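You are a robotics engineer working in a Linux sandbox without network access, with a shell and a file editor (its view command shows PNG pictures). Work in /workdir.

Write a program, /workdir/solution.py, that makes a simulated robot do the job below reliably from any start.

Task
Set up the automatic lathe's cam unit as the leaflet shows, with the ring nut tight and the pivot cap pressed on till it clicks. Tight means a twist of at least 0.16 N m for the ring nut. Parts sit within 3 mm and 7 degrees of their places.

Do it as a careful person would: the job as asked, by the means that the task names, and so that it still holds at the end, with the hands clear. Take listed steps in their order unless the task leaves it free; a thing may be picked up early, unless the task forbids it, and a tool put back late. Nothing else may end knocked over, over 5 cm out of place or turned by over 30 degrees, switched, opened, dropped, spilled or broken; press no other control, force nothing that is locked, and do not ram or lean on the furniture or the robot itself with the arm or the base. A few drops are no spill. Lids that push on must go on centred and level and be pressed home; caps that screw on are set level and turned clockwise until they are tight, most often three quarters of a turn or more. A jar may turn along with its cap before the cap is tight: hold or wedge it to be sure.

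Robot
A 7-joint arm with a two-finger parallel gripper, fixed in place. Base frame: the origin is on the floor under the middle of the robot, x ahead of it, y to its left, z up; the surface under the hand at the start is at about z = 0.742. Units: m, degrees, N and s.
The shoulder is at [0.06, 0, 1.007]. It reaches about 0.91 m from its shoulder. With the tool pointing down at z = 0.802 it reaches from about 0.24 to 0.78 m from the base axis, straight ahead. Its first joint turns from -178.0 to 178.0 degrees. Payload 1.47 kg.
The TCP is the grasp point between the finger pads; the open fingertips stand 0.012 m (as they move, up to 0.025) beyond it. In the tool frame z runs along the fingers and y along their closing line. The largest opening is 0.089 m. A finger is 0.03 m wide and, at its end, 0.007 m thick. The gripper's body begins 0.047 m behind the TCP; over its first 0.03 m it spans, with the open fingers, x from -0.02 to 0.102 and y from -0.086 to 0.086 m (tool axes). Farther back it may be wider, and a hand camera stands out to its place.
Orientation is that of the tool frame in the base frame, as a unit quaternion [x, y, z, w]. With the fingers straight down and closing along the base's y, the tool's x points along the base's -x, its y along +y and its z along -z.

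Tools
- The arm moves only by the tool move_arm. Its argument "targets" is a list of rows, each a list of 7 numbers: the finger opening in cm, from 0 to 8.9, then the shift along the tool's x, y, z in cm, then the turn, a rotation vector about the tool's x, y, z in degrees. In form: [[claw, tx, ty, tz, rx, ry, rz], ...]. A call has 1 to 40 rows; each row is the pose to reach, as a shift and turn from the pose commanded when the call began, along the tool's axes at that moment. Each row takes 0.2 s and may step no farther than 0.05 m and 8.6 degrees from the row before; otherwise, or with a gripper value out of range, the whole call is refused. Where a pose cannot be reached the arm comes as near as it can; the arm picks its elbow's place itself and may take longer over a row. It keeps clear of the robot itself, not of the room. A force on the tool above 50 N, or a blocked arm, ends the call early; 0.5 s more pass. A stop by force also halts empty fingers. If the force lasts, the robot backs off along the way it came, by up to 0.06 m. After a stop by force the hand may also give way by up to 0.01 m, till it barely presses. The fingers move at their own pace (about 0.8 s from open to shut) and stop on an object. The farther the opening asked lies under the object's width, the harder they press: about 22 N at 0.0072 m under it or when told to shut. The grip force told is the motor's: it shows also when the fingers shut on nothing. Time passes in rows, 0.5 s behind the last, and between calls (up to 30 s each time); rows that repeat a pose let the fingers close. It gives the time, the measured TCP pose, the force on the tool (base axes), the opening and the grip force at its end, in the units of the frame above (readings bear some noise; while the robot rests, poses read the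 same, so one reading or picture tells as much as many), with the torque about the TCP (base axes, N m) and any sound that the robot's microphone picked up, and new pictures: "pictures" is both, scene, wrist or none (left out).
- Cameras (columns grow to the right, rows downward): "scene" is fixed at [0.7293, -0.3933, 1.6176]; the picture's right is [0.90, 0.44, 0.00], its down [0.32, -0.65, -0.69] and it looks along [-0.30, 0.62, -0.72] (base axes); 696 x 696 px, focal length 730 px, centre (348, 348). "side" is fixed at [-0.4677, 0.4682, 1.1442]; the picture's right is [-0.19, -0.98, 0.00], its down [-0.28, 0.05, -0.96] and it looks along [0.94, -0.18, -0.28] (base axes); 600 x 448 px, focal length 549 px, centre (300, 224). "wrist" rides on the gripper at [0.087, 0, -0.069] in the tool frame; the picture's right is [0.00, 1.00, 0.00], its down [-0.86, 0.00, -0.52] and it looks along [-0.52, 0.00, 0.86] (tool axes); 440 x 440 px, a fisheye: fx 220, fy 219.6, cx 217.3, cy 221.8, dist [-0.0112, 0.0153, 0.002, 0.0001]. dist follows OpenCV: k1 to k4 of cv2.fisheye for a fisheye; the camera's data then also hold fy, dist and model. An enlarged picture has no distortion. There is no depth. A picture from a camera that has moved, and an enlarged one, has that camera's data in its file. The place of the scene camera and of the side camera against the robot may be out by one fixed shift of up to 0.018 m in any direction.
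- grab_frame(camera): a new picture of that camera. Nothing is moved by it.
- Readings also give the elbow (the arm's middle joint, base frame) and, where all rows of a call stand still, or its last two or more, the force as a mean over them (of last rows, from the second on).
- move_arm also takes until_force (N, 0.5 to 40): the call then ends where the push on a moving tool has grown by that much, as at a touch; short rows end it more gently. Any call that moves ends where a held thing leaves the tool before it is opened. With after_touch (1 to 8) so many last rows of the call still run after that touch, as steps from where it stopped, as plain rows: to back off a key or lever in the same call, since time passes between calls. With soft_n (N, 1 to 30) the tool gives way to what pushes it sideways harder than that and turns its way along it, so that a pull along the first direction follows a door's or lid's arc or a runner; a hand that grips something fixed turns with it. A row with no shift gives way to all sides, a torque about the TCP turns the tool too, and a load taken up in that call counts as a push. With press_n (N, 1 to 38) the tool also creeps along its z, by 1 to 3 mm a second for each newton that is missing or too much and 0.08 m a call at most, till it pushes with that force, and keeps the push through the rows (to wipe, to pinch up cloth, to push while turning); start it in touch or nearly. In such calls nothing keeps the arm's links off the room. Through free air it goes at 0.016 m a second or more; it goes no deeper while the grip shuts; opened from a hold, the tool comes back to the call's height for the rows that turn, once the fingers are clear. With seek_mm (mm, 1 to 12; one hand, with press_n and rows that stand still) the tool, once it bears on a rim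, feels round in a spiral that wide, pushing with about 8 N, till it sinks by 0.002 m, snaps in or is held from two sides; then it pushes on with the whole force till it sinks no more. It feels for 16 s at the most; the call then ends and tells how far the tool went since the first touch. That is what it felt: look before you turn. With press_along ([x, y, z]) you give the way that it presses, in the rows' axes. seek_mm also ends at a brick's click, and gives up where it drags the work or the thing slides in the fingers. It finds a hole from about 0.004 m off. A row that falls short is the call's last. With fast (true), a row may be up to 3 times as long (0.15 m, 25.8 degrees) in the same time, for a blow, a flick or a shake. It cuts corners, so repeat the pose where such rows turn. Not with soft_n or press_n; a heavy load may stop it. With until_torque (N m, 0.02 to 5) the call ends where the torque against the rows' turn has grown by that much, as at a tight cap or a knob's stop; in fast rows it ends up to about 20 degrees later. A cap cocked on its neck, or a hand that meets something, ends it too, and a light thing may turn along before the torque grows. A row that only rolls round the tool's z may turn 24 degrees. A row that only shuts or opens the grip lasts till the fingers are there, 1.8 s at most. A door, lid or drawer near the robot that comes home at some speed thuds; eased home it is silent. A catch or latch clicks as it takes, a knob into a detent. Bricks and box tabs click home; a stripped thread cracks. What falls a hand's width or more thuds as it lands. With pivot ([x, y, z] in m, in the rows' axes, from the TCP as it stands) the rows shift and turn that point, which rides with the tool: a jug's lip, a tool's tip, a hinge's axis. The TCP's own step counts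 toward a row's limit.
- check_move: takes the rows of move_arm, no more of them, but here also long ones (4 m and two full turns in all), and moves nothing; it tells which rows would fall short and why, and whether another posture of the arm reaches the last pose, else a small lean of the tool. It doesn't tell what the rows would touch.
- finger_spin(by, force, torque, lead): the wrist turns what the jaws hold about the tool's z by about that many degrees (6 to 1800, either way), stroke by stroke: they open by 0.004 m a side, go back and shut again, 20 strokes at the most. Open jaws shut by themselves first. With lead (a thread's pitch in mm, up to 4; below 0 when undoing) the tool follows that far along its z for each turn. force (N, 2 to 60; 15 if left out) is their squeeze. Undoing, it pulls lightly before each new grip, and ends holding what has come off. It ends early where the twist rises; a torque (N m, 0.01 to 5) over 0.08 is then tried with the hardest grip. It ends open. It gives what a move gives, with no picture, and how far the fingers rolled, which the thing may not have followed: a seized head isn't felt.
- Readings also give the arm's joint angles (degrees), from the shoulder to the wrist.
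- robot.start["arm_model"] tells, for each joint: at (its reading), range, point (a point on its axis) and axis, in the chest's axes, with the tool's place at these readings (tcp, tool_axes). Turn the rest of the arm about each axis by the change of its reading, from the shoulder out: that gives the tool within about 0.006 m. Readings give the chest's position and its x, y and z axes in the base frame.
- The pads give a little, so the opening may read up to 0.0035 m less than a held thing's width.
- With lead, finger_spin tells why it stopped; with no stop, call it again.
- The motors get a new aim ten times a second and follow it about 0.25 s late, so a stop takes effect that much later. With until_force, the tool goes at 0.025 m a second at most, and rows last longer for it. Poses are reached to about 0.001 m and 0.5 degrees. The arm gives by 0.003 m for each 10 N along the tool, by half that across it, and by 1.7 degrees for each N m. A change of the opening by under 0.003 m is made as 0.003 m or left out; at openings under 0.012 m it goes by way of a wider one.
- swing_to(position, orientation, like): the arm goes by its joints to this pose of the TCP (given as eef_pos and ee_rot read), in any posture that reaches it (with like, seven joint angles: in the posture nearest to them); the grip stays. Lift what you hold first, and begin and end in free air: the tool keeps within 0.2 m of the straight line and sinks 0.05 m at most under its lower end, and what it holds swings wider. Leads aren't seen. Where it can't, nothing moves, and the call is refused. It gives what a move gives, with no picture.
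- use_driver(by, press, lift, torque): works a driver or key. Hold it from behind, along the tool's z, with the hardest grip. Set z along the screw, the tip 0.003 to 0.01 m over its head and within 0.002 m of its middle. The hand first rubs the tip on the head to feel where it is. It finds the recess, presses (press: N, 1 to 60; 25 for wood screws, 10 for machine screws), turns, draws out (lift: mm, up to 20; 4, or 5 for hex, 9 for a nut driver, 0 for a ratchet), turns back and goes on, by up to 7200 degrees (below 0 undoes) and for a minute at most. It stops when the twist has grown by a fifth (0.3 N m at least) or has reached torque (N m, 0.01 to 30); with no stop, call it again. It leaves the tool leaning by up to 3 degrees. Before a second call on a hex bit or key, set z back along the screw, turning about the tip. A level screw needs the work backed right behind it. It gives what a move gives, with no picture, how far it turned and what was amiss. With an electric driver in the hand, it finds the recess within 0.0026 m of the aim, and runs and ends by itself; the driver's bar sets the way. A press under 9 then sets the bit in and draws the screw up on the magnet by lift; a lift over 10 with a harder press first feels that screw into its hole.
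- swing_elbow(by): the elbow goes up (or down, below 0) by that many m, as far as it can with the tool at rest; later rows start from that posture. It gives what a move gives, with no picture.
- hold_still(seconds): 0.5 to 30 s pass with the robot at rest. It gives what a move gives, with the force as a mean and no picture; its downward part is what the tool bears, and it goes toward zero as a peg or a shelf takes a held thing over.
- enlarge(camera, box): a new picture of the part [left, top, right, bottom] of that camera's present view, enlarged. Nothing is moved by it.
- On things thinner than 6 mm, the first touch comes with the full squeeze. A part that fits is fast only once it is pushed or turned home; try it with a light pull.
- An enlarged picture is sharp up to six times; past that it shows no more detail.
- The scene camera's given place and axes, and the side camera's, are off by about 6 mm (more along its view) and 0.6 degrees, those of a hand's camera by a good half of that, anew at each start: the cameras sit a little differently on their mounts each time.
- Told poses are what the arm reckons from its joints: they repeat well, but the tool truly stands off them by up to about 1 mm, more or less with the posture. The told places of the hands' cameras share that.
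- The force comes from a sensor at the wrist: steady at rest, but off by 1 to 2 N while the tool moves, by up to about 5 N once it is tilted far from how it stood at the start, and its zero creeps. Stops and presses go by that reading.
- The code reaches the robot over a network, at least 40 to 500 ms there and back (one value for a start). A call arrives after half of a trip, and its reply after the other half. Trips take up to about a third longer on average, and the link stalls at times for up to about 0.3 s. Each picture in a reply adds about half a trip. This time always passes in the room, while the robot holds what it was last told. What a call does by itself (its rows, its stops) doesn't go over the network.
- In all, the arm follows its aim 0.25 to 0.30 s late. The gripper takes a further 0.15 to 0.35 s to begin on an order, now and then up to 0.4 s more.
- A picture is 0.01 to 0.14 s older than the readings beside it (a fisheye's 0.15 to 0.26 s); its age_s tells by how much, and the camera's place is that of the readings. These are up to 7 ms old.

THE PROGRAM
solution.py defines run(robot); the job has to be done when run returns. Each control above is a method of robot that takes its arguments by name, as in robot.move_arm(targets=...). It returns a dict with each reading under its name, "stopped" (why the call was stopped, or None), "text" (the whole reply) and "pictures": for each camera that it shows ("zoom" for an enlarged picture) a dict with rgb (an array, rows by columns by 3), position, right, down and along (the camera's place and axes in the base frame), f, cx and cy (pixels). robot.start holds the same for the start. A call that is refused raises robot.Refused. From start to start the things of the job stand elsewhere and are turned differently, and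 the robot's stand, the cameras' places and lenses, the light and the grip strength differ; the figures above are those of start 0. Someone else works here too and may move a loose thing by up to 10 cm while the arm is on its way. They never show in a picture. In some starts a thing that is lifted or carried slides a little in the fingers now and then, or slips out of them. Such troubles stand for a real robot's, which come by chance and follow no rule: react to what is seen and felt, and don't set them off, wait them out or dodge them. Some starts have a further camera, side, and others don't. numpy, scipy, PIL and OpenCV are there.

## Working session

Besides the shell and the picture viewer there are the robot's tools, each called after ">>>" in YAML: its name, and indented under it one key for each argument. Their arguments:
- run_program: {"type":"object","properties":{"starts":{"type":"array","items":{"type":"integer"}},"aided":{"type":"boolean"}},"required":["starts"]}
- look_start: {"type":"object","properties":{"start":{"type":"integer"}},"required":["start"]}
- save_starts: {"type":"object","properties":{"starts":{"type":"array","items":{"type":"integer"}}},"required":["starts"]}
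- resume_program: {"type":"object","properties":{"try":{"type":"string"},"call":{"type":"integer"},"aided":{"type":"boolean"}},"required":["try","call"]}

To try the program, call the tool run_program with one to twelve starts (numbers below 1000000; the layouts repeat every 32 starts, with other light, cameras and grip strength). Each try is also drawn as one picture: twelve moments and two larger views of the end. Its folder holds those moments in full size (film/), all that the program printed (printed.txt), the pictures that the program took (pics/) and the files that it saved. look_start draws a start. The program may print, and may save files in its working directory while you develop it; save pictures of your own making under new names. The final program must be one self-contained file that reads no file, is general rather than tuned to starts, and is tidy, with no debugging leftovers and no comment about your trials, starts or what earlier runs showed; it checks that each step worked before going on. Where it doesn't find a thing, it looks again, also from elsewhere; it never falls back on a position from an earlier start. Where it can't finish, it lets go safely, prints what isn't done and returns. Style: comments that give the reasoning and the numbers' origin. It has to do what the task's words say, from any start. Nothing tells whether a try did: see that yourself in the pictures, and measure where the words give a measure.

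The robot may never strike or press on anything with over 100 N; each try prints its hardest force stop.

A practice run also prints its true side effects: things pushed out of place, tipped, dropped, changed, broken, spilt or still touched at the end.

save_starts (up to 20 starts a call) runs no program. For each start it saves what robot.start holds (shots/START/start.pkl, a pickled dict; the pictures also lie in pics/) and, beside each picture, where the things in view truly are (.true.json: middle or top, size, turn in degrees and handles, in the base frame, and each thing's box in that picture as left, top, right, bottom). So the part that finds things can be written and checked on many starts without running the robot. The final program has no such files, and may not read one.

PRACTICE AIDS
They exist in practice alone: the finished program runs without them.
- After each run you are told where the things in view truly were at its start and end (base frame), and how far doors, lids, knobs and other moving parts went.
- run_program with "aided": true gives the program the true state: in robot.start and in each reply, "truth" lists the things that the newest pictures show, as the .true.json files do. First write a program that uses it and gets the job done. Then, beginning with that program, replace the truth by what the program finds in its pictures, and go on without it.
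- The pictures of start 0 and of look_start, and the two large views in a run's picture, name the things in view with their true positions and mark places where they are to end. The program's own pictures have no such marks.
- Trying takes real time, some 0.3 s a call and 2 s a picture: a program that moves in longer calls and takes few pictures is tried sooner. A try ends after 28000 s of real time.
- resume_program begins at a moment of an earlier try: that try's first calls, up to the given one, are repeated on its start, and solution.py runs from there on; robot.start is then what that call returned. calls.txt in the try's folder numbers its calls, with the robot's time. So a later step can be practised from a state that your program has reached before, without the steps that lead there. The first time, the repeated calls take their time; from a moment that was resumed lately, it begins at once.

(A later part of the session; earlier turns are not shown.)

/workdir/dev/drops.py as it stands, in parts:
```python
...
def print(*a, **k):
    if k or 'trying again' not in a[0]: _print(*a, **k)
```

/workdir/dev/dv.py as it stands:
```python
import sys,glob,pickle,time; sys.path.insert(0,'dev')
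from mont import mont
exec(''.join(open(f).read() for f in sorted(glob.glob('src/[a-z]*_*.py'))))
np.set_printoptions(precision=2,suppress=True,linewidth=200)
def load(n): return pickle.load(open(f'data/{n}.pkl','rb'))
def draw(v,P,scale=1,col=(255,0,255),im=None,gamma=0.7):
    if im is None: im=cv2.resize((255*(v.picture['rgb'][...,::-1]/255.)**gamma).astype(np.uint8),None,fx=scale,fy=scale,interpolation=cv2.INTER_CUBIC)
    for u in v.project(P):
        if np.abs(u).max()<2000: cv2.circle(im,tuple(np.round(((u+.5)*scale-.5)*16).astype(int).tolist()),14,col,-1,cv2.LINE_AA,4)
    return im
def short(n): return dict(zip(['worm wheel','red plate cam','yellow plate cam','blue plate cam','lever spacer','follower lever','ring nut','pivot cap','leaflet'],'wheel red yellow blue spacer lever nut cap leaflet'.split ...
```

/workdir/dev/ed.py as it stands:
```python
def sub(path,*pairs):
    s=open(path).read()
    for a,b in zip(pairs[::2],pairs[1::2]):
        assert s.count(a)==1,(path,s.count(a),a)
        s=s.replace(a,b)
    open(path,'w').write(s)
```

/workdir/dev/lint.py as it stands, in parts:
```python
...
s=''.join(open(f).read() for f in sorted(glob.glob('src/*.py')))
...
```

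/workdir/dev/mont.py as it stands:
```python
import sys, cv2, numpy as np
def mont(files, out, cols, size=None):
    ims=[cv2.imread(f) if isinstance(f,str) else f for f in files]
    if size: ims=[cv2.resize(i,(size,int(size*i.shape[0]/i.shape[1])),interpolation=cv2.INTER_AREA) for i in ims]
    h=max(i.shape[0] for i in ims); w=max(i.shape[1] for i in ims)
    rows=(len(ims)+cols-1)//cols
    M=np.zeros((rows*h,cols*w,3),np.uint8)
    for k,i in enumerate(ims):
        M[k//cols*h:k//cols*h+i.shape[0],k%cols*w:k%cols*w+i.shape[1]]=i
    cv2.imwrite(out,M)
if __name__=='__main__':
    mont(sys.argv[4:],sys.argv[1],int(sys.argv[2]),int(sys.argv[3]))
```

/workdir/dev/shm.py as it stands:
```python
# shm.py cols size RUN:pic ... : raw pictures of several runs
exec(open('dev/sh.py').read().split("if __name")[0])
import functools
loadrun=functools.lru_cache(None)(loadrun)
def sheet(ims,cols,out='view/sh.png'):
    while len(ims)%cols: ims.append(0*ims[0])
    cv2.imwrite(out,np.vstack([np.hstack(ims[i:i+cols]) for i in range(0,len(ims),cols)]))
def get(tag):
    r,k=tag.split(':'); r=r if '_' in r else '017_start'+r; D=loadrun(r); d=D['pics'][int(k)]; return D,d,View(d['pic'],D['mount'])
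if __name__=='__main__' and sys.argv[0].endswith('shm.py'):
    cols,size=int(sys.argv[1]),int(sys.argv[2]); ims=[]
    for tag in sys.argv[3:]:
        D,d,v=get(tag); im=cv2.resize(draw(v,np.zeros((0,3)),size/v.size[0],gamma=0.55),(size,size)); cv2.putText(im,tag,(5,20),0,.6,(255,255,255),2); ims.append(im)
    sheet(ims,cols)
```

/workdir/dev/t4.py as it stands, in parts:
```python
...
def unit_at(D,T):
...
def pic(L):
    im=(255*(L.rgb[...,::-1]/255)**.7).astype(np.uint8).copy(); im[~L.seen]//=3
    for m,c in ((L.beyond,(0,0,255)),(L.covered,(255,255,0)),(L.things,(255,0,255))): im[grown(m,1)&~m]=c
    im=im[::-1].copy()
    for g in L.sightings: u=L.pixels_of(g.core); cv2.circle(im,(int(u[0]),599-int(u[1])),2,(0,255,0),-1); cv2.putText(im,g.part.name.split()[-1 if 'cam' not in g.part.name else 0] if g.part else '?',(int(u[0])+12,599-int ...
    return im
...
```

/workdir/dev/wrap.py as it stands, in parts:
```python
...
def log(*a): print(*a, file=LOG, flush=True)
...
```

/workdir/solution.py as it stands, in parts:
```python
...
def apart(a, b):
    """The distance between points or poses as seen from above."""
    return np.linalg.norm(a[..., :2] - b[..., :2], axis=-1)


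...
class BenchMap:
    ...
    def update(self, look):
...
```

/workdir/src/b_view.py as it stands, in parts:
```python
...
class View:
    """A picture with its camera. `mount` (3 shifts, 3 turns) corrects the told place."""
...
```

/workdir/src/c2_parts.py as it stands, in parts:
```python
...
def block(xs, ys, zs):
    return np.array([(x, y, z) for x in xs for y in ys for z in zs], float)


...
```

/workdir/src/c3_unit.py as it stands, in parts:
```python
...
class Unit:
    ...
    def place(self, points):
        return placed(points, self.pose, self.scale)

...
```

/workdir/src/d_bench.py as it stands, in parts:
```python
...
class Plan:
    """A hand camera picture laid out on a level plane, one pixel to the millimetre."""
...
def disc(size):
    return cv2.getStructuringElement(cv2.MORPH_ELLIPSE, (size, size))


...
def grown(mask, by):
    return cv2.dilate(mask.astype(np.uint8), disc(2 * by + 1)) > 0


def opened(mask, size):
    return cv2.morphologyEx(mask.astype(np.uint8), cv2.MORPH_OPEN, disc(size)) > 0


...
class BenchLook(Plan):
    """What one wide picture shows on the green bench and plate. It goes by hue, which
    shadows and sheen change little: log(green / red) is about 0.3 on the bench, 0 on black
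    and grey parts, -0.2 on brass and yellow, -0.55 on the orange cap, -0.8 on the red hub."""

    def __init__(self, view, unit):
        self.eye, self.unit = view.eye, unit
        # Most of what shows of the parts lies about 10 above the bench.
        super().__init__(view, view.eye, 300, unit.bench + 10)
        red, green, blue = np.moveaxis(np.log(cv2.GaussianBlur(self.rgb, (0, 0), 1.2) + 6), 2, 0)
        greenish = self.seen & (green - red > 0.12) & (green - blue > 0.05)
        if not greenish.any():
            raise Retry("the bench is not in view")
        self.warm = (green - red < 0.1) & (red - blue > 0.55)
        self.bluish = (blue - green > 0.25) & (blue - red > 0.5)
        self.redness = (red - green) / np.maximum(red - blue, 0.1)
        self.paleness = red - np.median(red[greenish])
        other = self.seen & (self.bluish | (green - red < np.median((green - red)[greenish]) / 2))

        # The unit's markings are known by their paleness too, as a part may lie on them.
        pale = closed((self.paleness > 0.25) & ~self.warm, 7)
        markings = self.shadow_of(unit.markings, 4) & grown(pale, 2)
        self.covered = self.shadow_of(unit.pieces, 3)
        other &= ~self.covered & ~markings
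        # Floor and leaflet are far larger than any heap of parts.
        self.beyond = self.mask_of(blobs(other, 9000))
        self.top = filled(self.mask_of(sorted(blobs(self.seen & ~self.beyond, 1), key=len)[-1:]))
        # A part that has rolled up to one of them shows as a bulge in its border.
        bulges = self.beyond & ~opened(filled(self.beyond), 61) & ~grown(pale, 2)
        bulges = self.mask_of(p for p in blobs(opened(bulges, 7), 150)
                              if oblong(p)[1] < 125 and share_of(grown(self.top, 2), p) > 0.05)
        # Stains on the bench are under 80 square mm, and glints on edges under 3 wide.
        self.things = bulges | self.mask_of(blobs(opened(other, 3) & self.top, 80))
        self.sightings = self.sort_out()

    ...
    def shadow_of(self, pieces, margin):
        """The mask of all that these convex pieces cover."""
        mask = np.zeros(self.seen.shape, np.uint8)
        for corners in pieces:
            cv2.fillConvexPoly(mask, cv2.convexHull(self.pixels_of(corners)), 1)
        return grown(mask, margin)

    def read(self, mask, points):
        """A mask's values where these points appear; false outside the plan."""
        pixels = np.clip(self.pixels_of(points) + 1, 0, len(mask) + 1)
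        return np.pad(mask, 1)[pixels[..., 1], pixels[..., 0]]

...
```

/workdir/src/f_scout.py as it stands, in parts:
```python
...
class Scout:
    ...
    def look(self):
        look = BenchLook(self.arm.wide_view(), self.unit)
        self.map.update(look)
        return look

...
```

```bash
cd /workdir && cat > dev/hue4.py <<'EOF'
exec(open('dev/dv.py').read())
import os,json
out=[]
for n in sorted(map(int,os.listdir('shots'))):
    v=View(pickle.load(open(f'shots/{n}/start.pkl','rb'))['pictures']['wrist'])
    T=json.load(open(f'shots/{n}/pics/000_scene.true.json')); T=T['things'] if isinstance(T,dict) else T
    P=np.array([t['centre'] for t in T if t['name']!='leaflet'])*1000
    L=Plan(v,v.eye,330,P[:,2].mean()); R,G,B=np.moveaxis(np.log(cv2.GaussianBlur(L.rgb,(0,0),1.2)+6),2,0)
    m=np.zeros(L.seen.shape,np.uint8); cv2.fillConvexPoly(m,cv2.convexHull(np.int32((P-L.corner)[:,:2])),1); b=(m>0)&L.seen
    if b.sum()<3000: print(n,'little'); continue
    ref=np.median((G-R)[b]); f=opened(L.seen&(G-R<ref*.6),15)&~grown(m,40)
    out.append((round(float(ref),2),n,round(float(np.median((G-B)[b])),2),*(np.round([np.median((G-R)[f]),np.median((G-B)[f])],2).astype(float).round(2).tolist() if f.sum()>2000 else ())))
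print(*sorted(out))
EOF
python dev/hue4.py
```

```text
3 little
67 little
(0.11, 33, 0.13, -0.04, 0.04) (0.13, 41, 0.17, -0.0, 0.02) (0.13, 43, 0.2, 0.01, 0.05) (0.13, 73, 0.16, 0.01, 0.05) (0.13, 78, 0.14, -0.02, 0.03) (0.14, 10, 0.17, -0.0, 0.06) (0.14, 11, 0.11, -0.01, -0.0) (0.14, 12, 0.17, 0.0, 0.02) (0.14, 71, 0.13, -0.01, 0.03) (0.14, 99, 0.16, -0.0, 0.02) (0.15, 35, 0.12, -0.0, 0.05) (0.15, 65, 0.19, -0.03, 0.07) (0.15, 74, 0.22, -0.02, 0.06) (0.15, 79, 0.18, 0.01, 0.06) (0.16, 0, 0.25, -0.01, 0.03) (0.16, 5, 0.17, 0.02, 0.03) (0.16, 6, 0.22, 0.01, 0.07) (0.16, 42, 0.23, 0.01, 0.05) (0.16, 47, 0.21, 0.01, 0.05) (0.16, 72, 0.16, -0.04, 0.03) (0.16, 98, 0.25, 0.02, 0.04) (0.17, 15, 0.24, 0.01, 0.07) (0.17, 38, 0.26, 0.03, 0.07) (0.17, 75, 0.17, 0.02, 0.07) (0.17, 76, 0.18, -0.0, 0.04) (0.18, 1, 0.23, 0.0, 0.0) (0.18, 14, 0.26, -0.01, 0.05) (0.18, 45, 0.21, 0.03, 0.04) (0.18, 64, 0.16, 0.0, 0.02) (0.18, 77, 0.26, 0.01, 0.08) (0.19, 4, 0.2, 0.01, 0.02) (0.19, 9, 0.13, -0.0, 0.02) (0.19, 32, 0.2, -0.02, 0.02) (0.19, 37, 0.22, 0.02, 0.03) (0.19, 39, 0.25, -0.01, 0.06) (0.19, 40, 0.21, 0.02, 0.06) (0.2, 36, 0.14, -0.01, 0.03) (0.2, 44, 0.14, 0.03, 0.05) (0.2, 46, 0.22, -0.01, 0.02) (0.2, 66, 0.17, -0.01, 0.01) (0.21, 13, 0.26, -0.0, -0.01) (0.22, 7, 0.29, 0.01, 0.02) (0.22, 68, 0.14, 0.0, 0.02) (0.22, 96, 0.16, 0.01, 0.04) (0.22, 97, 0.19, -0.0, 0.03) (0.23, 2, 0.21, 0.03, 0.04) (0.23, 69, 0.24, -0.0, 0.05) (0.24, 34, 0.2, 0.04, 0.03) (0.25, 70, 0.25, 0.03, 0.03) (0.26, 8, 0.27, 0.03, 0.07)
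```

```bash
cd /workdir && cat > dev/hue5.py <<'EOF'
exec(open('dev/t4.py').read())
for pat in sys.argv[1:]:
  for r in sorted(glob.glob('runs/'+pat)):
    D=loadrun(r[5:]); best=[]
    for k,d in list(enumerate(D['pics']))[5:]:
        if d['cam']!='wrist' or not d['truth']: continue
        U,loose=unit_at(D,d['truth']); L=BenchLook(View(d['pic'],D['mount']),U)
        bench=L.seen&~L.covered&L.shadow_of([U.place(block((-350,400),(-200,130),[-15]))],0)&~grown(L.things|L.beyond,3)
        pal=cv2.morphologyEx(L.paleness,cv2.MORPH_CLOSE,disc(3))
        best.append(np.sort(pal[bench])[80])
    print(r[5:],np.round(np.min(best),2),end='; '); loadrun.cache_clear()
EOF
python dev/hue5.py '026*' '024*' '018*' '019_start[138]' '019_start1[34]'
```

```text
026_start11 -1.49; 026_start12 -1.38; 026_start15 -1.37; 026_start32 -1.04; 026_start33 -0.89; 026_start35 -1.69; 026_start40 -1.36; 026_start43 -1.51; 024_start41 -0.94; 024_start44 -1.56; 018_start0 -1.34; 018_start2 -1.58; 019_start1 -1.37; 019_start3 -1.7; 019_start8 -0.85; 019_start13 -1.31; 019_start14 -0.75; 
```

```bash
cd /workdir && cat > dev/hue5.py <<'EOF'
exec(open('dev/t4.py').read())
ims=[]
for r in sys.argv[1:]:
    D=loadrun(r); best=[]
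    for k,d in list(enumerate(D['pics']))[5:]:
        if d['cam']!='wrist' or not d['truth']: continue
        U,loose=unit_at(D,d['truth']); L=BenchLook(View(d['pic'],D['mount']),U)
        bench=L.seen&~L.covered&L.shadow_of([U.place(block((-350,400),(-200,130),[-15]))],0)&~grown(L.things|L.beyond,3)
        best.append((np.sort(L.paleness[bench])[80],k,L,bench))
    m,k,L,bench=min(best,key=lambda b:b[0]); im=pic(L); im[(bench&(L.paleness<-.8))[::-1]]=(0,255,255); ims.append(cv2.resize(im,(400,400))); print(r,k,m)
sheet(ims,4)
EOF
python dev/hue5.py 026_start11 026_start35 018_start2 019_start3
```

```text
026_start11 43 -1.4952304
026_start35 28 -1.7042985
018_start2 35 -1.5780377
019_start3 21 -1.7046518
```

View /workdir/view/sh.png

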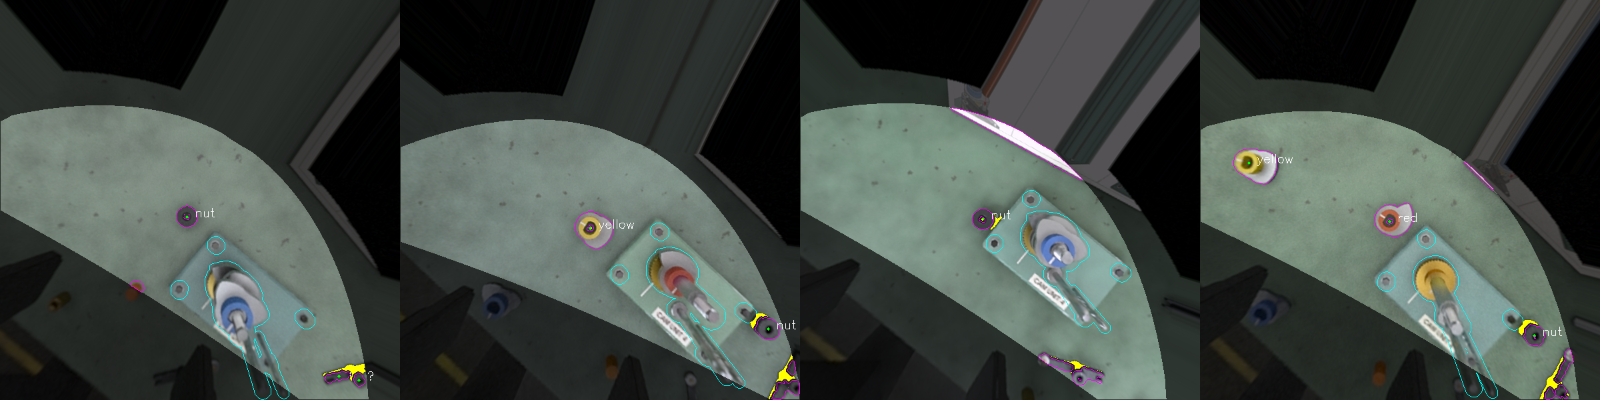

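```bash
cd /workdir && python - <<'EOF'
exec(open('dev/ed.py').read())
sub('src/d_bench.py',
'''log(green / red) is about 0.3 on the bench, 0 on black
    and grey parts, -0.2 on brass and yellow, -0.55 on the orange cap, -0.8 on the red hub."""''',
'''log(green / red) is 0.1 to 0.3 on bench and plate, 0 on
    black and grey, -0.2 on brass and yellow, -0.55 on the orange cap, -0.8 on the red hub."""''',
'''(green - red > 0.12) & (green - blue > 0.05)''','''(green - red > 0.07) & (green - blue > 0.03)''',
'''        other = self.seen & (self.bluish | (green - red < np.median((green - red)[greenish]) / 2))
''','''        # Where it is darker than any shadow (a third of the bench), hue is mere grain.
        other = self.seen & (self.bluish | (self.paleness < -1.2)
                             | (green - red < np.median((green - red)[greenish]) / 2))
''')
EOF
(for p in '026*' '024*'; do python dev/t4.py "$p"; done > /tmp/a.txt & for p in '018*' '019_start[138]' '019_start1[34]' '023_start36' '021_start5'; do python dev/t4.py "$p"; done > /tmp/b.txt; wait; cat /tmp/a.txt /tmp/b.txt | sed "s/'//g" | cut -c1-260)
```

```text
026_start11 {looks: 24, ok: 49}  0.13
026_start12 {looks: 14, ok: 30, unknown: 2}  0.13
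026_start15 {looks: 18, ok: 32, unknown: 4, miss: 3} miss lever s 0 [11, 19, 20]x3 0.14
026_start32 {looks: 23, ok: 43}  0.13
026_start33 {looks: 24, ok: 49}  0.13
026_start35 {looks: 36, ok: 76, unknown: 2, wrong: 1} wrong pivot c 0 [77]x1 0.12
026_start40 {looks: 18, ok: 43, wrong: 1, miss: 1} wrong lever s 0 [9]x1; miss lever s 0 [11]x1 0.13
026_start43 {looks: 21, ok: 47}  0.13
024_start41 {looks: 14, ok: 29}  0.13
024_start44 {looks: 20, ok: 42, unknown: 3}  0.13
018_start0 {looks: 25, ok: 46, unknown: 1}  0.13
018_start2 {looks: 18, ok: 37}  0.13
019_start1 {looks: 25, ok: 40}  0.13
019_start3 {looks: 27, ok: 66, unknown: 1}  0.13
019_start8 {looks: 28, ok: 62}  0.13
019_start13 {looks: 16, ok: 37}  0.13
019_start14 {looks: 41, ok: 84}  0.13
023_start36 {looks: 74, ok: 146, unknown: 3, spur: 2} spur pivot c -160 280 [45]x1; spur None -80 200 [81]x1 0.12
021_start5 {looks: 53, ok: 95, unknown: 7}  0.12
```

```bash
cd /workdir && python - <<'EOF'
exec(open('dev/ed.py').read())
sub('src/f_scout.py',
'''        self.map.update(look)
''','''        # The parts that are printed on the leaflet don't count.
        look.sightings = [s for s in look.sightings if np.all(apart(self.leaflet, s.pose) > 7)]
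        self.map.update(look)
''')
EOF
python dev/lint.py; cat src/*.py dev/wrap.py > solution.py
```

```text
once: ['__post_init__']
1734 lines
```

>>> run_program:
  starts: [66,68,69,70,71,73,74,77,78,99]
  aided: true

```text
start 66: the program ran to its end; ended at 801 s after 406 calls; force stops 0; side effects: none; picture: runs/028_start66/film.png
truly, at the start (base frame, m): worm wheel middle [0.287, 0.522, 0.749], turned 34.0 degrees; red plate cam middle [0.395, 0.315, 0.749], turned 93.0 degrees; yellow plate cam middle [0.315, 0.623, 0.749], turned -26.0 degrees; blue plate cam middle [0.161, 0.631, 0.749], turned -167.0 degrees; lever spacer middle [0.442, 0.235, 0.749], turned 55.0 degrees; follower lever middle [0.509, 0.278, 0.749], turned -17.0 degrees; follower lever middle [0.78, 0.26, 0.749], turned 25.0 degrees; follower lever middle [0.703, 0.36, 0.749], turned 159.0 degrees; ring nut middle [0.373, 0.509, 0.749], turned -124.0 degrees; pivot cap middle [0.613, 0.212, 0.75], turned -124.0 degrees
truly, at the end (base frame, m): worm wheel middle [0.459, 0.486, 0.769], turned -39.0 degrees; red plate cam middle [0.456, 0.494, 0.785], turned -39.0 degrees; yellow plate cam middle [0.463, 0.491, 0.8], turned -40.0 degrees; blue plate cam middle [0.459, 0.488, 0.815], turned -40.0 degrees; lever spacer middle [0.479, 0.43, 0.769], turned -13.0 degrees; follower lever middle [0.473, 0.434, 0.785], turned -39.0 degrees; follower lever middle [0.473, 0.435, 0.815], turned -40.0 degrees; follower lever middle [0.473, 0.435, 0.8], turned -40.0 degrees; ring nut middle [0.458, 0.486, 0.831], turned -160.0 degrees; pivot cap middle [0.479, 0.43, 0.833], turned -100.0 degrees; leaflet middle [0.544, 0.666, 0.869], turned -28.0 degrees
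red cam: it is no longer where it was; trying again
All ten parts are seated, the ring nut is tight and the pivot cap has clicked.

start 68: the program ran to its end; ended at 713 s after 340 calls; force stops 0; side effects: none; picture: runs/028_start68/film.png
truly, at the start (base frame, m): worm wheel middle [0.554, 0.424, 0.744], turned -75.0 degrees; red plate cam middle [0.236, 0.557, 0.744], turned -134.0 degrees; yellow plate cam middle [0.391, 0.54, 0.744], turned 5.0 degrees; blue plate cam middle [0.285, 0.337, 0.744], turned -141.0 degrees; lever spacer middle [0.31, 0.445, 0.744], turned -66.0 degrees; follower lever middle [0.413, 0.193, 0.744], turned 121.0 degrees; follower lever middle [0.562, 0.118, 0.744], turned -95.0 degrees; follower lever middle [0.595, 0.273, 0.744], turned 38.0 degrees; ring nut middle [0.589, 0.356, 0.744], turned -17.0 degrees; pivot cap middle [0.224, 0.385, 0.745], turned -162.0 degrees
truly, at the end (base frame, m): worm wheel middle [0.455, 0.4, 0.763], turned -47.0 degrees; red plate cam middle [0.453, 0.408, 0.779], turned -47.0 degrees; yellow plate cam middle [0.459, 0.403, 0.794], turned -47.0 degrees; blue plate cam middle [0.455, 0.401, 0.81], turned -47.0 degrees; lever spacer middle [0.467, 0.342, 0.763], turned 180.0 degrees; follower lever middle [0.462, 0.347, 0.779], turned -47.0 degrees; follower lever middle [0.462, 0.347, 0.81], turned -47.0 degrees; follower lever middle [0.462, 0.347, 0.794], turned -47.0 degrees; ring nut middle [0.455, 0.399, 0.825], turned -168.0 degrees; pivot cap middle [0.467, 0.342, 0.827], turned 177.0 degrees
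All ten parts are seated, the ring nut is tight and the pivot cap has clicked.

start 69: the program ran to its end; ended at 786 s after 367 calls; force stops 0; side effects: none; picture: runs/028_start69/film.png
truly, at the start (base frame, m): worm wheel middle [0.456, 0.501, 0.752], turned -102.0 degrees; red plate cam middle [0.334, 0.595, 0.751], turned 28.0 degrees; yellow plate cam middle [0.157, 0.44, 0.751], turned 151.0 degrees; blue plate cam middle [0.359, 0.291, 0.751], turned -94.0 degrees; lever spacer middle [0.389, 0.11, 0.752], turned 151.0 degrees; follower lever middle [0.52, 0.071, 0.751], turned 48.0 degrees; follower lever middle [0.467, 0.19, 0.751], turned 177.0 degrees; follower lever middle [0.627, 0.197, 0.751], turned 139.0 degrees; ring nut middle [0.184, 0.651, 0.751], turned 125.0 degrees; pivot cap middle [0.314, 0.389, 0.753], turned -113.0 degrees
truly, at the end (base frame, m): worm wheel middle [0.421, 0.409, 0.772], turned -50.0 degrees; red plate cam middle [0.42, 0.417, 0.789], turned -50.0 degrees; yellow plate cam middle [0.426, 0.412, 0.805], turned -49.0 degrees; blue plate cam middle [0.422, 0.41, 0.821], turned -50.0 degrees; lever spacer middle [0.432, 0.347, 0.772], turned 80.0 degrees; follower lever middle [0.427, 0.353, 0.821], turned -49.0 degrees; follower lever middle [0.427, 0.353, 0.789], turned -50.0 degrees; follower lever middle [0.427, 0.353, 0.805], turned -50.0 degrees; ring nut middle [0.421, 0.408, 0.837], turned -77.0 degrees; pivot cap middle [0.432, 0.347, 0.839], turned -122.0 degrees; leaflet middle [0.616, 0.607, 0.88], turned -46.0 degrees
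red cam: it is no longer where it was; trying again
All ten parts are seated, the ring nut is tight and the pivot cap has clicked.

start 70: the program ran to its end; ended at 878 s after 431 calls; force stops 0; side effects: none; picture: runs/028_start70/film.png
truly, at the start (base frame, m): worm wheel middle [0.777, 0.086, 0.74], turned 23.0 degrees; red plate cam middle [0.704, 0.344, 0.74], turned 30.0 degrees; yellow plate cam middle [0.608, 0.45, 0.74], turned -179.0 degrees; blue plate cam middle [0.571, 0.274, 0.74], turned 127.0 degrees; lever spacer middle [0.474, 0.036, 0.74], turned 140.0 degrees; follower lever middle [0.603, -0.11, 0.74], turned -66.0 degrees; follower lever middle [0.522, -0.221, 0.74], turned 148.0 degrees; follower lever middle [0.742, -0.211, 0.74], turned 25.0 degrees; ring nut middle [0.533, 0.093, 0.74], turned 91.0 degrees; pivot cap middle [0.652, -0.195, 0.741], turned 133.0 degrees
truly, at the end (base frame, m): worm wheel middle [0.703, 0.111, 0.759], turned -90.0 degrees; red plate cam middle [0.707, 0.118, 0.775], turned -90.0 degrees; yellow plate cam middle [0.709, 0.111, 0.79], turned -91.0 degrees; blue plate cam middle [0.704, 0.112, 0.805], turned -90.0 degrees; lever spacer middle [0.672, 0.061, 0.759], turned 28.0 degrees; follower lever middle [0.672, 0.069, 0.775], turned -90.0 degrees; follower lever middle [0.673, 0.068, 0.805], turned -90.0 degrees; follower lever middle [0.672, 0.069, 0.79], turned -90.0 degrees; ring nut middle [0.702, 0.111, 0.82], turned -163.0 degrees; pivot cap middle [0.672, 0.061, 0.822], turned 162.0 degrees
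All ten parts are seated, the ring nut is tight and the pivot cap has clicked.

start 71: the program ran to its end; ended at 863 s after 439 calls; force stops 0; side effects: none; picture: runs/028_start71/film.png
truly, at the start (base frame, m): worm wheel middle [0.371, 0.375, 0.742], turned 33.0 degrees; red plate cam middle [0.342, 0.591, 0.741], turned -139.0 degrees; yellow plate cam middle [0.313, 0.445, 0.741], turned -133.0 degrees; blue plate cam middle [0.52, 0.574, 0.741], turned 43.0 degrees; lever spacer middle [0.263, 0.399, 0.742], turned 101.0 degrees; follower lever middle [0.452, 0.3, 0.741], turned 163.0 degrees; follower lever middle [0.581, 0.277, 0.741], turned 60.0 degrees; follower lever middle [0.575, 0.373, 0.741], turned -132.0 degrees; ring nut middle [0.227, 0.587, 0.741], turned -135.0 degrees; pivot cap middle [0.755, 0.218, 0.743], turned -66.0 degrees
truly, at the end (base frame, m): worm wheel middle [0.458, 0.516, 0.762], turned -40.0 degrees; red plate cam middle [0.454, 0.525, 0.778], turned -39.0 degrees; yellow plate cam middle [0.462, 0.52, 0.794], turned -42.0 degrees; blue plate cam middle [0.458, 0.518, 0.81], turned -40.0 degrees; lever spacer middle [0.478, 0.459, 0.762], turned -5.0 degrees; follower lever middle [0.472, 0.464, 0.794], turned -40.0 degrees; follower lever middle [0.472, 0.464, 0.81], turned -40.0 degrees; follower lever middle [0.472, 0.464, 0.778], turned -40.0 degrees; ring nut middle [0.458, 0.516, 0.826], turned -169.0 degrees; pivot cap middle [0.478, 0.459, 0.827], turned -51.0 degrees; leaflet middle [0.577, 0.767, 0.863], turned -30.0 degrees
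ring nut: it is not in the fingers; trying again
All ten parts are seated, the ring nut is tight and the pivot cap has clicked.

start 73: the program ran to its end; ended at 786 s after 365 calls; force stops 0; side effects: none; picture: runs/028_start73/film.png
truly, at the start (base frame, m): worm wheel middle [0.219, 0.5, 0.741], turned -108.0 degrees; red plate cam middle [0.144, 0.44, 0.74], turned 155.0 degrees; yellow plate cam middle [0.346, 0.565, 0.74], turned -115.0 degrees; blue plate cam middle [0.47, 0.506, 0.74], turned -169.0 degrees; lever spacer middle [0.64, 0.356, 0.741], turned 48.0 degrees; follower lever middle [0.344, 0.363, 0.74], turned 110.0 degrees; follower lever middle [0.575, 0.146, 0.74], turned -65.0 degrees; follower lever middle [0.734, 0.131, 0.74], turned -73.0 degrees; ring nut middle [0.442, 0.203, 0.74], turned 53.0 degrees; pivot cap middle [0.247, 0.307, 0.741], turned 159.0 degrees
truly, at the end (base frame, m): worm wheel middle [0.468, 0.358, 0.759], turned -50.0 degrees; red plate cam middle [0.466, 0.366, 0.775], turned -50.0 degrees; yellow plate cam middle [0.472, 0.361, 0.79], turned -50.0 degrees; blue plate cam middle [0.468, 0.359, 0.804], turned -50.0 degrees; lever spacer middle [0.477, 0.3, 0.759], turned -12.0 degrees; follower lever middle [0.472, 0.306, 0.79], turned -49.0 degrees; follower lever middle [0.473, 0.306, 0.775], turned -50.0 degrees; follower lever middle [0.473, 0.306, 0.804], turned -50.0 degrees; ring nut middle [0.468, 0.357, 0.82], turned 2.0 degrees; pivot cap middle [0.477, 0.3, 0.821], turned 143.0 degrees; leaflet middle [0.679, 0.524, 0.857], turned -46.0 degrees
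yellow cam: it is no longer where it was; trying again
All ten parts are seated, the ring nut is tight and the pivot cap has clicked.

start 74: the program ran to its end; ended at 737 s after 350 calls; force stops 0; side effects: none; picture: runs/028_start74/film.png
truly, at the start (base frame, m): worm wheel middle [0.231, 0.587, 0.74], turned -51.0 degrees; red plate cam middle [0.356, 0.285, 0.739], turned 125.0 degrees; yellow plate cam middle [0.343, 0.472, 0.739], turned -49.0 degrees; blue plate cam middle [0.322, 0.186, 0.739], turned 103.0 degrees; lever spacer middle [0.458, 0.092, 0.74], turned 91.0 degrees; follower lever middle [0.619, 0.064, 0.739], turned -127.0 degrees; follower lever middle [0.627, 0.263, 0.739], turned 135.0 degrees; follower lever middle [0.43, 0.16, 0.739], turned 38.0 degrees; ring nut middle [0.156, 0.361, 0.739], turned -74.0 degrees; pivot cap middle [0.351, 0.37, 0.741], turned 33.0 degrees; leaflet middle [0.62, 0.535, 0.874], turned -55.0 degrees
truly, at the end (base frame, m): worm wheel middle [0.46, 0.344, 0.759], turned -50.0 degrees; red plate cam middle [0.458, 0.353, 0.775], turned -49.0 degrees; yellow plate cam middle [0.464, 0.348, 0.79], turned -50.0 degrees; blue plate cam middle [0.46, 0.346, 0.806], turned -49.0 degrees; lever spacer middle [0.47, 0.286, 0.759], turned 28.0 degrees; follower lever middle [0.464, 0.291, 0.806], turned -49.0 degrees; follower lever middle [0.465, 0.291, 0.79], turned -50.0 degrees; follower lever middle [0.465, 0.292, 0.775], turned -49.0 degrees; ring nut middle [0.46, 0.344, 0.821], turned -126.0 degrees; pivot cap middle [0.47, 0.286, 0.823], turned -21.0 degrees; leaflet middle [0.62, 0.535, 0.874], turned -55.0 degrees
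All ten parts are seated, the ring nut is tight and the pivot cap has clicked.

start 77: the program ran to its end; ended at 931 s after 368 calls; force stops 0; side effects: none; picture: runs/028_start77/film.png
truly, at the start (base frame, m): worm wheel middle [0.372, 0.563, 0.746], turned -2.0 degrees; red plate cam middle [0.248, 0.518, 0.745], turned 86.0 degrees; yellow plate cam middle [0.213, 0.407, 0.745], turned 109.0 degrees; blue plate cam middle [0.111, 0.605, 0.745], turned 2.0 degrees; lever spacer middle [0.395, 0.271, 0.746], turned -8.0 degrees; follower lever middle [0.404, 0.329, 0.745], turned -47.0 degrees; follower lever middle [0.496, 0.14, 0.745], turned 131.0 degrees; follower lever middle [0.587, 0.327, 0.745], turned -116.0 degrees; ring nut middle [0.286, 0.707, 0.745], turned 17.0 degrees; pivot cap middle [0.513, 0.197, 0.746], turned 7.0 degrees
truly, at the end (base frame, m): worm wheel middle [0.425, 0.475, 0.765], turned -43.0 degrees; red plate cam middle [0.423, 0.483, 0.78], turned -43.0 degrees; yellow plate cam middle [0.43, 0.479, 0.795], turned -43.0 degrees; blue plate cam middle [0.426, 0.477, 0.81], turned -43.0 degrees; lever spacer middle [0.442, 0.419, 0.765], turned -100.0 degrees; follower lever middle [0.436, 0.424, 0.78], turned -43.0 degrees; follower lever middle [0.437, 0.424, 0.81], turned -43.0 degrees; follower lever middle [0.437, 0.424, 0.795], turned -43.0 degrees; ring nut middle [0.425, 0.475, 0.826], turned 59.0 degrees; pivot cap middle [0.442, 0.419, 0.827], turned 35.0 degrees; leaflet middle [0.574, 0.695, 0.864], turned -27.0 degrees
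All ten parts are seated, the ring nut is tight and the pivot cap has clicked.

start 78: the program ran to its end; ended at 818 s after 388 calls; force stops 0; side effects: none; picture: runs/028_start78/film.png
truly, at the start (base frame, m): worm wheel middle [0.134, 0.391, 0.757], turned 105.0 degrees; red plate cam middle [0.264, 0.349, 0.756], turned 135.0 degrees; yellow plate cam middle [0.125, 0.792, 0.756], turned -57.0 degrees; blue plate cam middle [0.09, 0.552, 0.756], turned 149.0 degrees; lever spacer middle [0.286, 0.59, 0.757], turned 42.0 degrees; follower lever middle [0.264, 0.248, 0.756], turned 141.0 degrees; follower lever middle [0.628, 0.406, 0.756], turned -19.0 degrees; follower lever middle [0.491, 0.305, 0.756], turned 11.0 degrees; ring nut middle [0.357, 0.185, 0.756], turned -34.0 degrees; pivot cap middle [0.471, 0.448, 0.758], turned 128.0 degrees
truly, at the end (base frame, m): worm wheel middle [0.322, 0.474, 0.777], turned -41.0 degrees; red plate cam middle [0.319, 0.483, 0.793], turned -41.0 degrees; yellow plate cam middle [0.327, 0.479, 0.808], turned -41.0 degrees; blue plate cam middle [0.323, 0.476, 0.823], turned -41.0 degrees; lever spacer middle [0.341, 0.417, 0.777], turned -60.0 degrees; follower lever middle [0.335, 0.422, 0.808], turned -42.0 degrees; follower lever middle [0.335, 0.423, 0.823], turned -41.0 degrees; follower lever middle [0.335, 0.422, 0.793], turned -41.0 degrees; ring nut middle [0.322, 0.474, 0.839], turned -55.0 degrees; pivot cap middle [0.341, 0.417, 0.841], turned 137.0 degrees
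All ten parts are seated, the ring nut is tight and the pivot cap has clicked.

start 99: the program ran to its end; ended at 883 s after 426 calls; force stops 0; side effects: none; picture: runs/028_start99/film.png
truly, at the start (base frame, m): worm wheel middle [0.594, 0.528, 0.757], turned -145.0 degrees; red plate cam middle [0.404, 0.617, 0.756], turned -124.0 degrees; yellow plate cam middle [0.195, 0.696, 0.756], turned -107.0 degrees; blue plate cam middle [0.209, 0.478, 0.756], turned -26.0 degrees; lever spacer middle [0.659, 0.293, 0.757], turned 54.0 degrees; follower lever middle [0.723, 0.427, 0.756], turned -39.0 degrees; follower lever middle [0.508, 0.315, 0.756], turned -84.0 degrees; follower lever middle [0.655, 0.366, 0.756], turned -118.0 degrees; ring nut middle [0.611, 0.444, 0.756], turned -12.0 degrees; pivot cap middle [0.382, 0.383, 0.757], turned -136.0 degrees
truly, at the end (base frame, m): worm wheel middle [0.462, 0.534, 0.776], turned -43.0 degrees; red plate cam middle [0.459, 0.542, 0.793], turned -43.0 degrees; yellow plate cam middle [0.466, 0.538, 0.808], turned -43.0 degrees; blue plate cam middle [0.462, 0.535, 0.824], turned -43.0 degrees; lever spacer middle [0.479, 0.475, 0.776], turned 17.0 degrees; follower lever middle [0.473, 0.48, 0.824], turned -43.0 degrees; follower lever middle [0.473, 0.48, 0.793], turned -43.0 degrees; follower lever middle [0.473, 0.48, 0.808], turned -43.0 degrees; ring nut middle [0.462, 0.533, 0.84], turned -103.0 degrees; pivot cap middle [0.479, 0.475, 0.841], turned -130.0 degrees; leaflet middle [0.717, 0.632, 0.873], turned -44.0 degrees
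All ten parts are seated, the ring nut is tight and the pivot cap has clicked.
```

```bash
cd /workdir && ls && ls src dev && cat src/*.py > solution.py && python -c "import ast;ast.parse(open('solution.py').read())" && wc -l solution.py && python dev/lint.py
```

```text
data
dev
log.txt
old
pics
runs
shots
solution.py
src
start0
view
dev:
ba.py
blur.py
cal.py
collect.py
cross.py
dimba.py
dims.py
drops.py
dv.py
ed.py
exp1.py
exp2.py
hue.py
hue2.py
hue3.py
hue4.py
hue5.py
ih.py
kin.py
leaf.py
lg.sh
lib0.py
lint.py
mk.py
mont.py
nut.py
onrod.py
raw.py
replay.py
sh.py
shares.py
shm.py
sl.py
sm.sh
stat.py
t1.py
t2.py
t3.py
t4.py
t5.py
tune.py
vis0.py
wrap.py

src:
a_head.py
b_view.py
c2_parts.py
c3_unit.py
d_bench.py
e_arm.py
f_scout.py
g_job.py
1733 solution.py
once: ['__post_init__']
1734 lines
```

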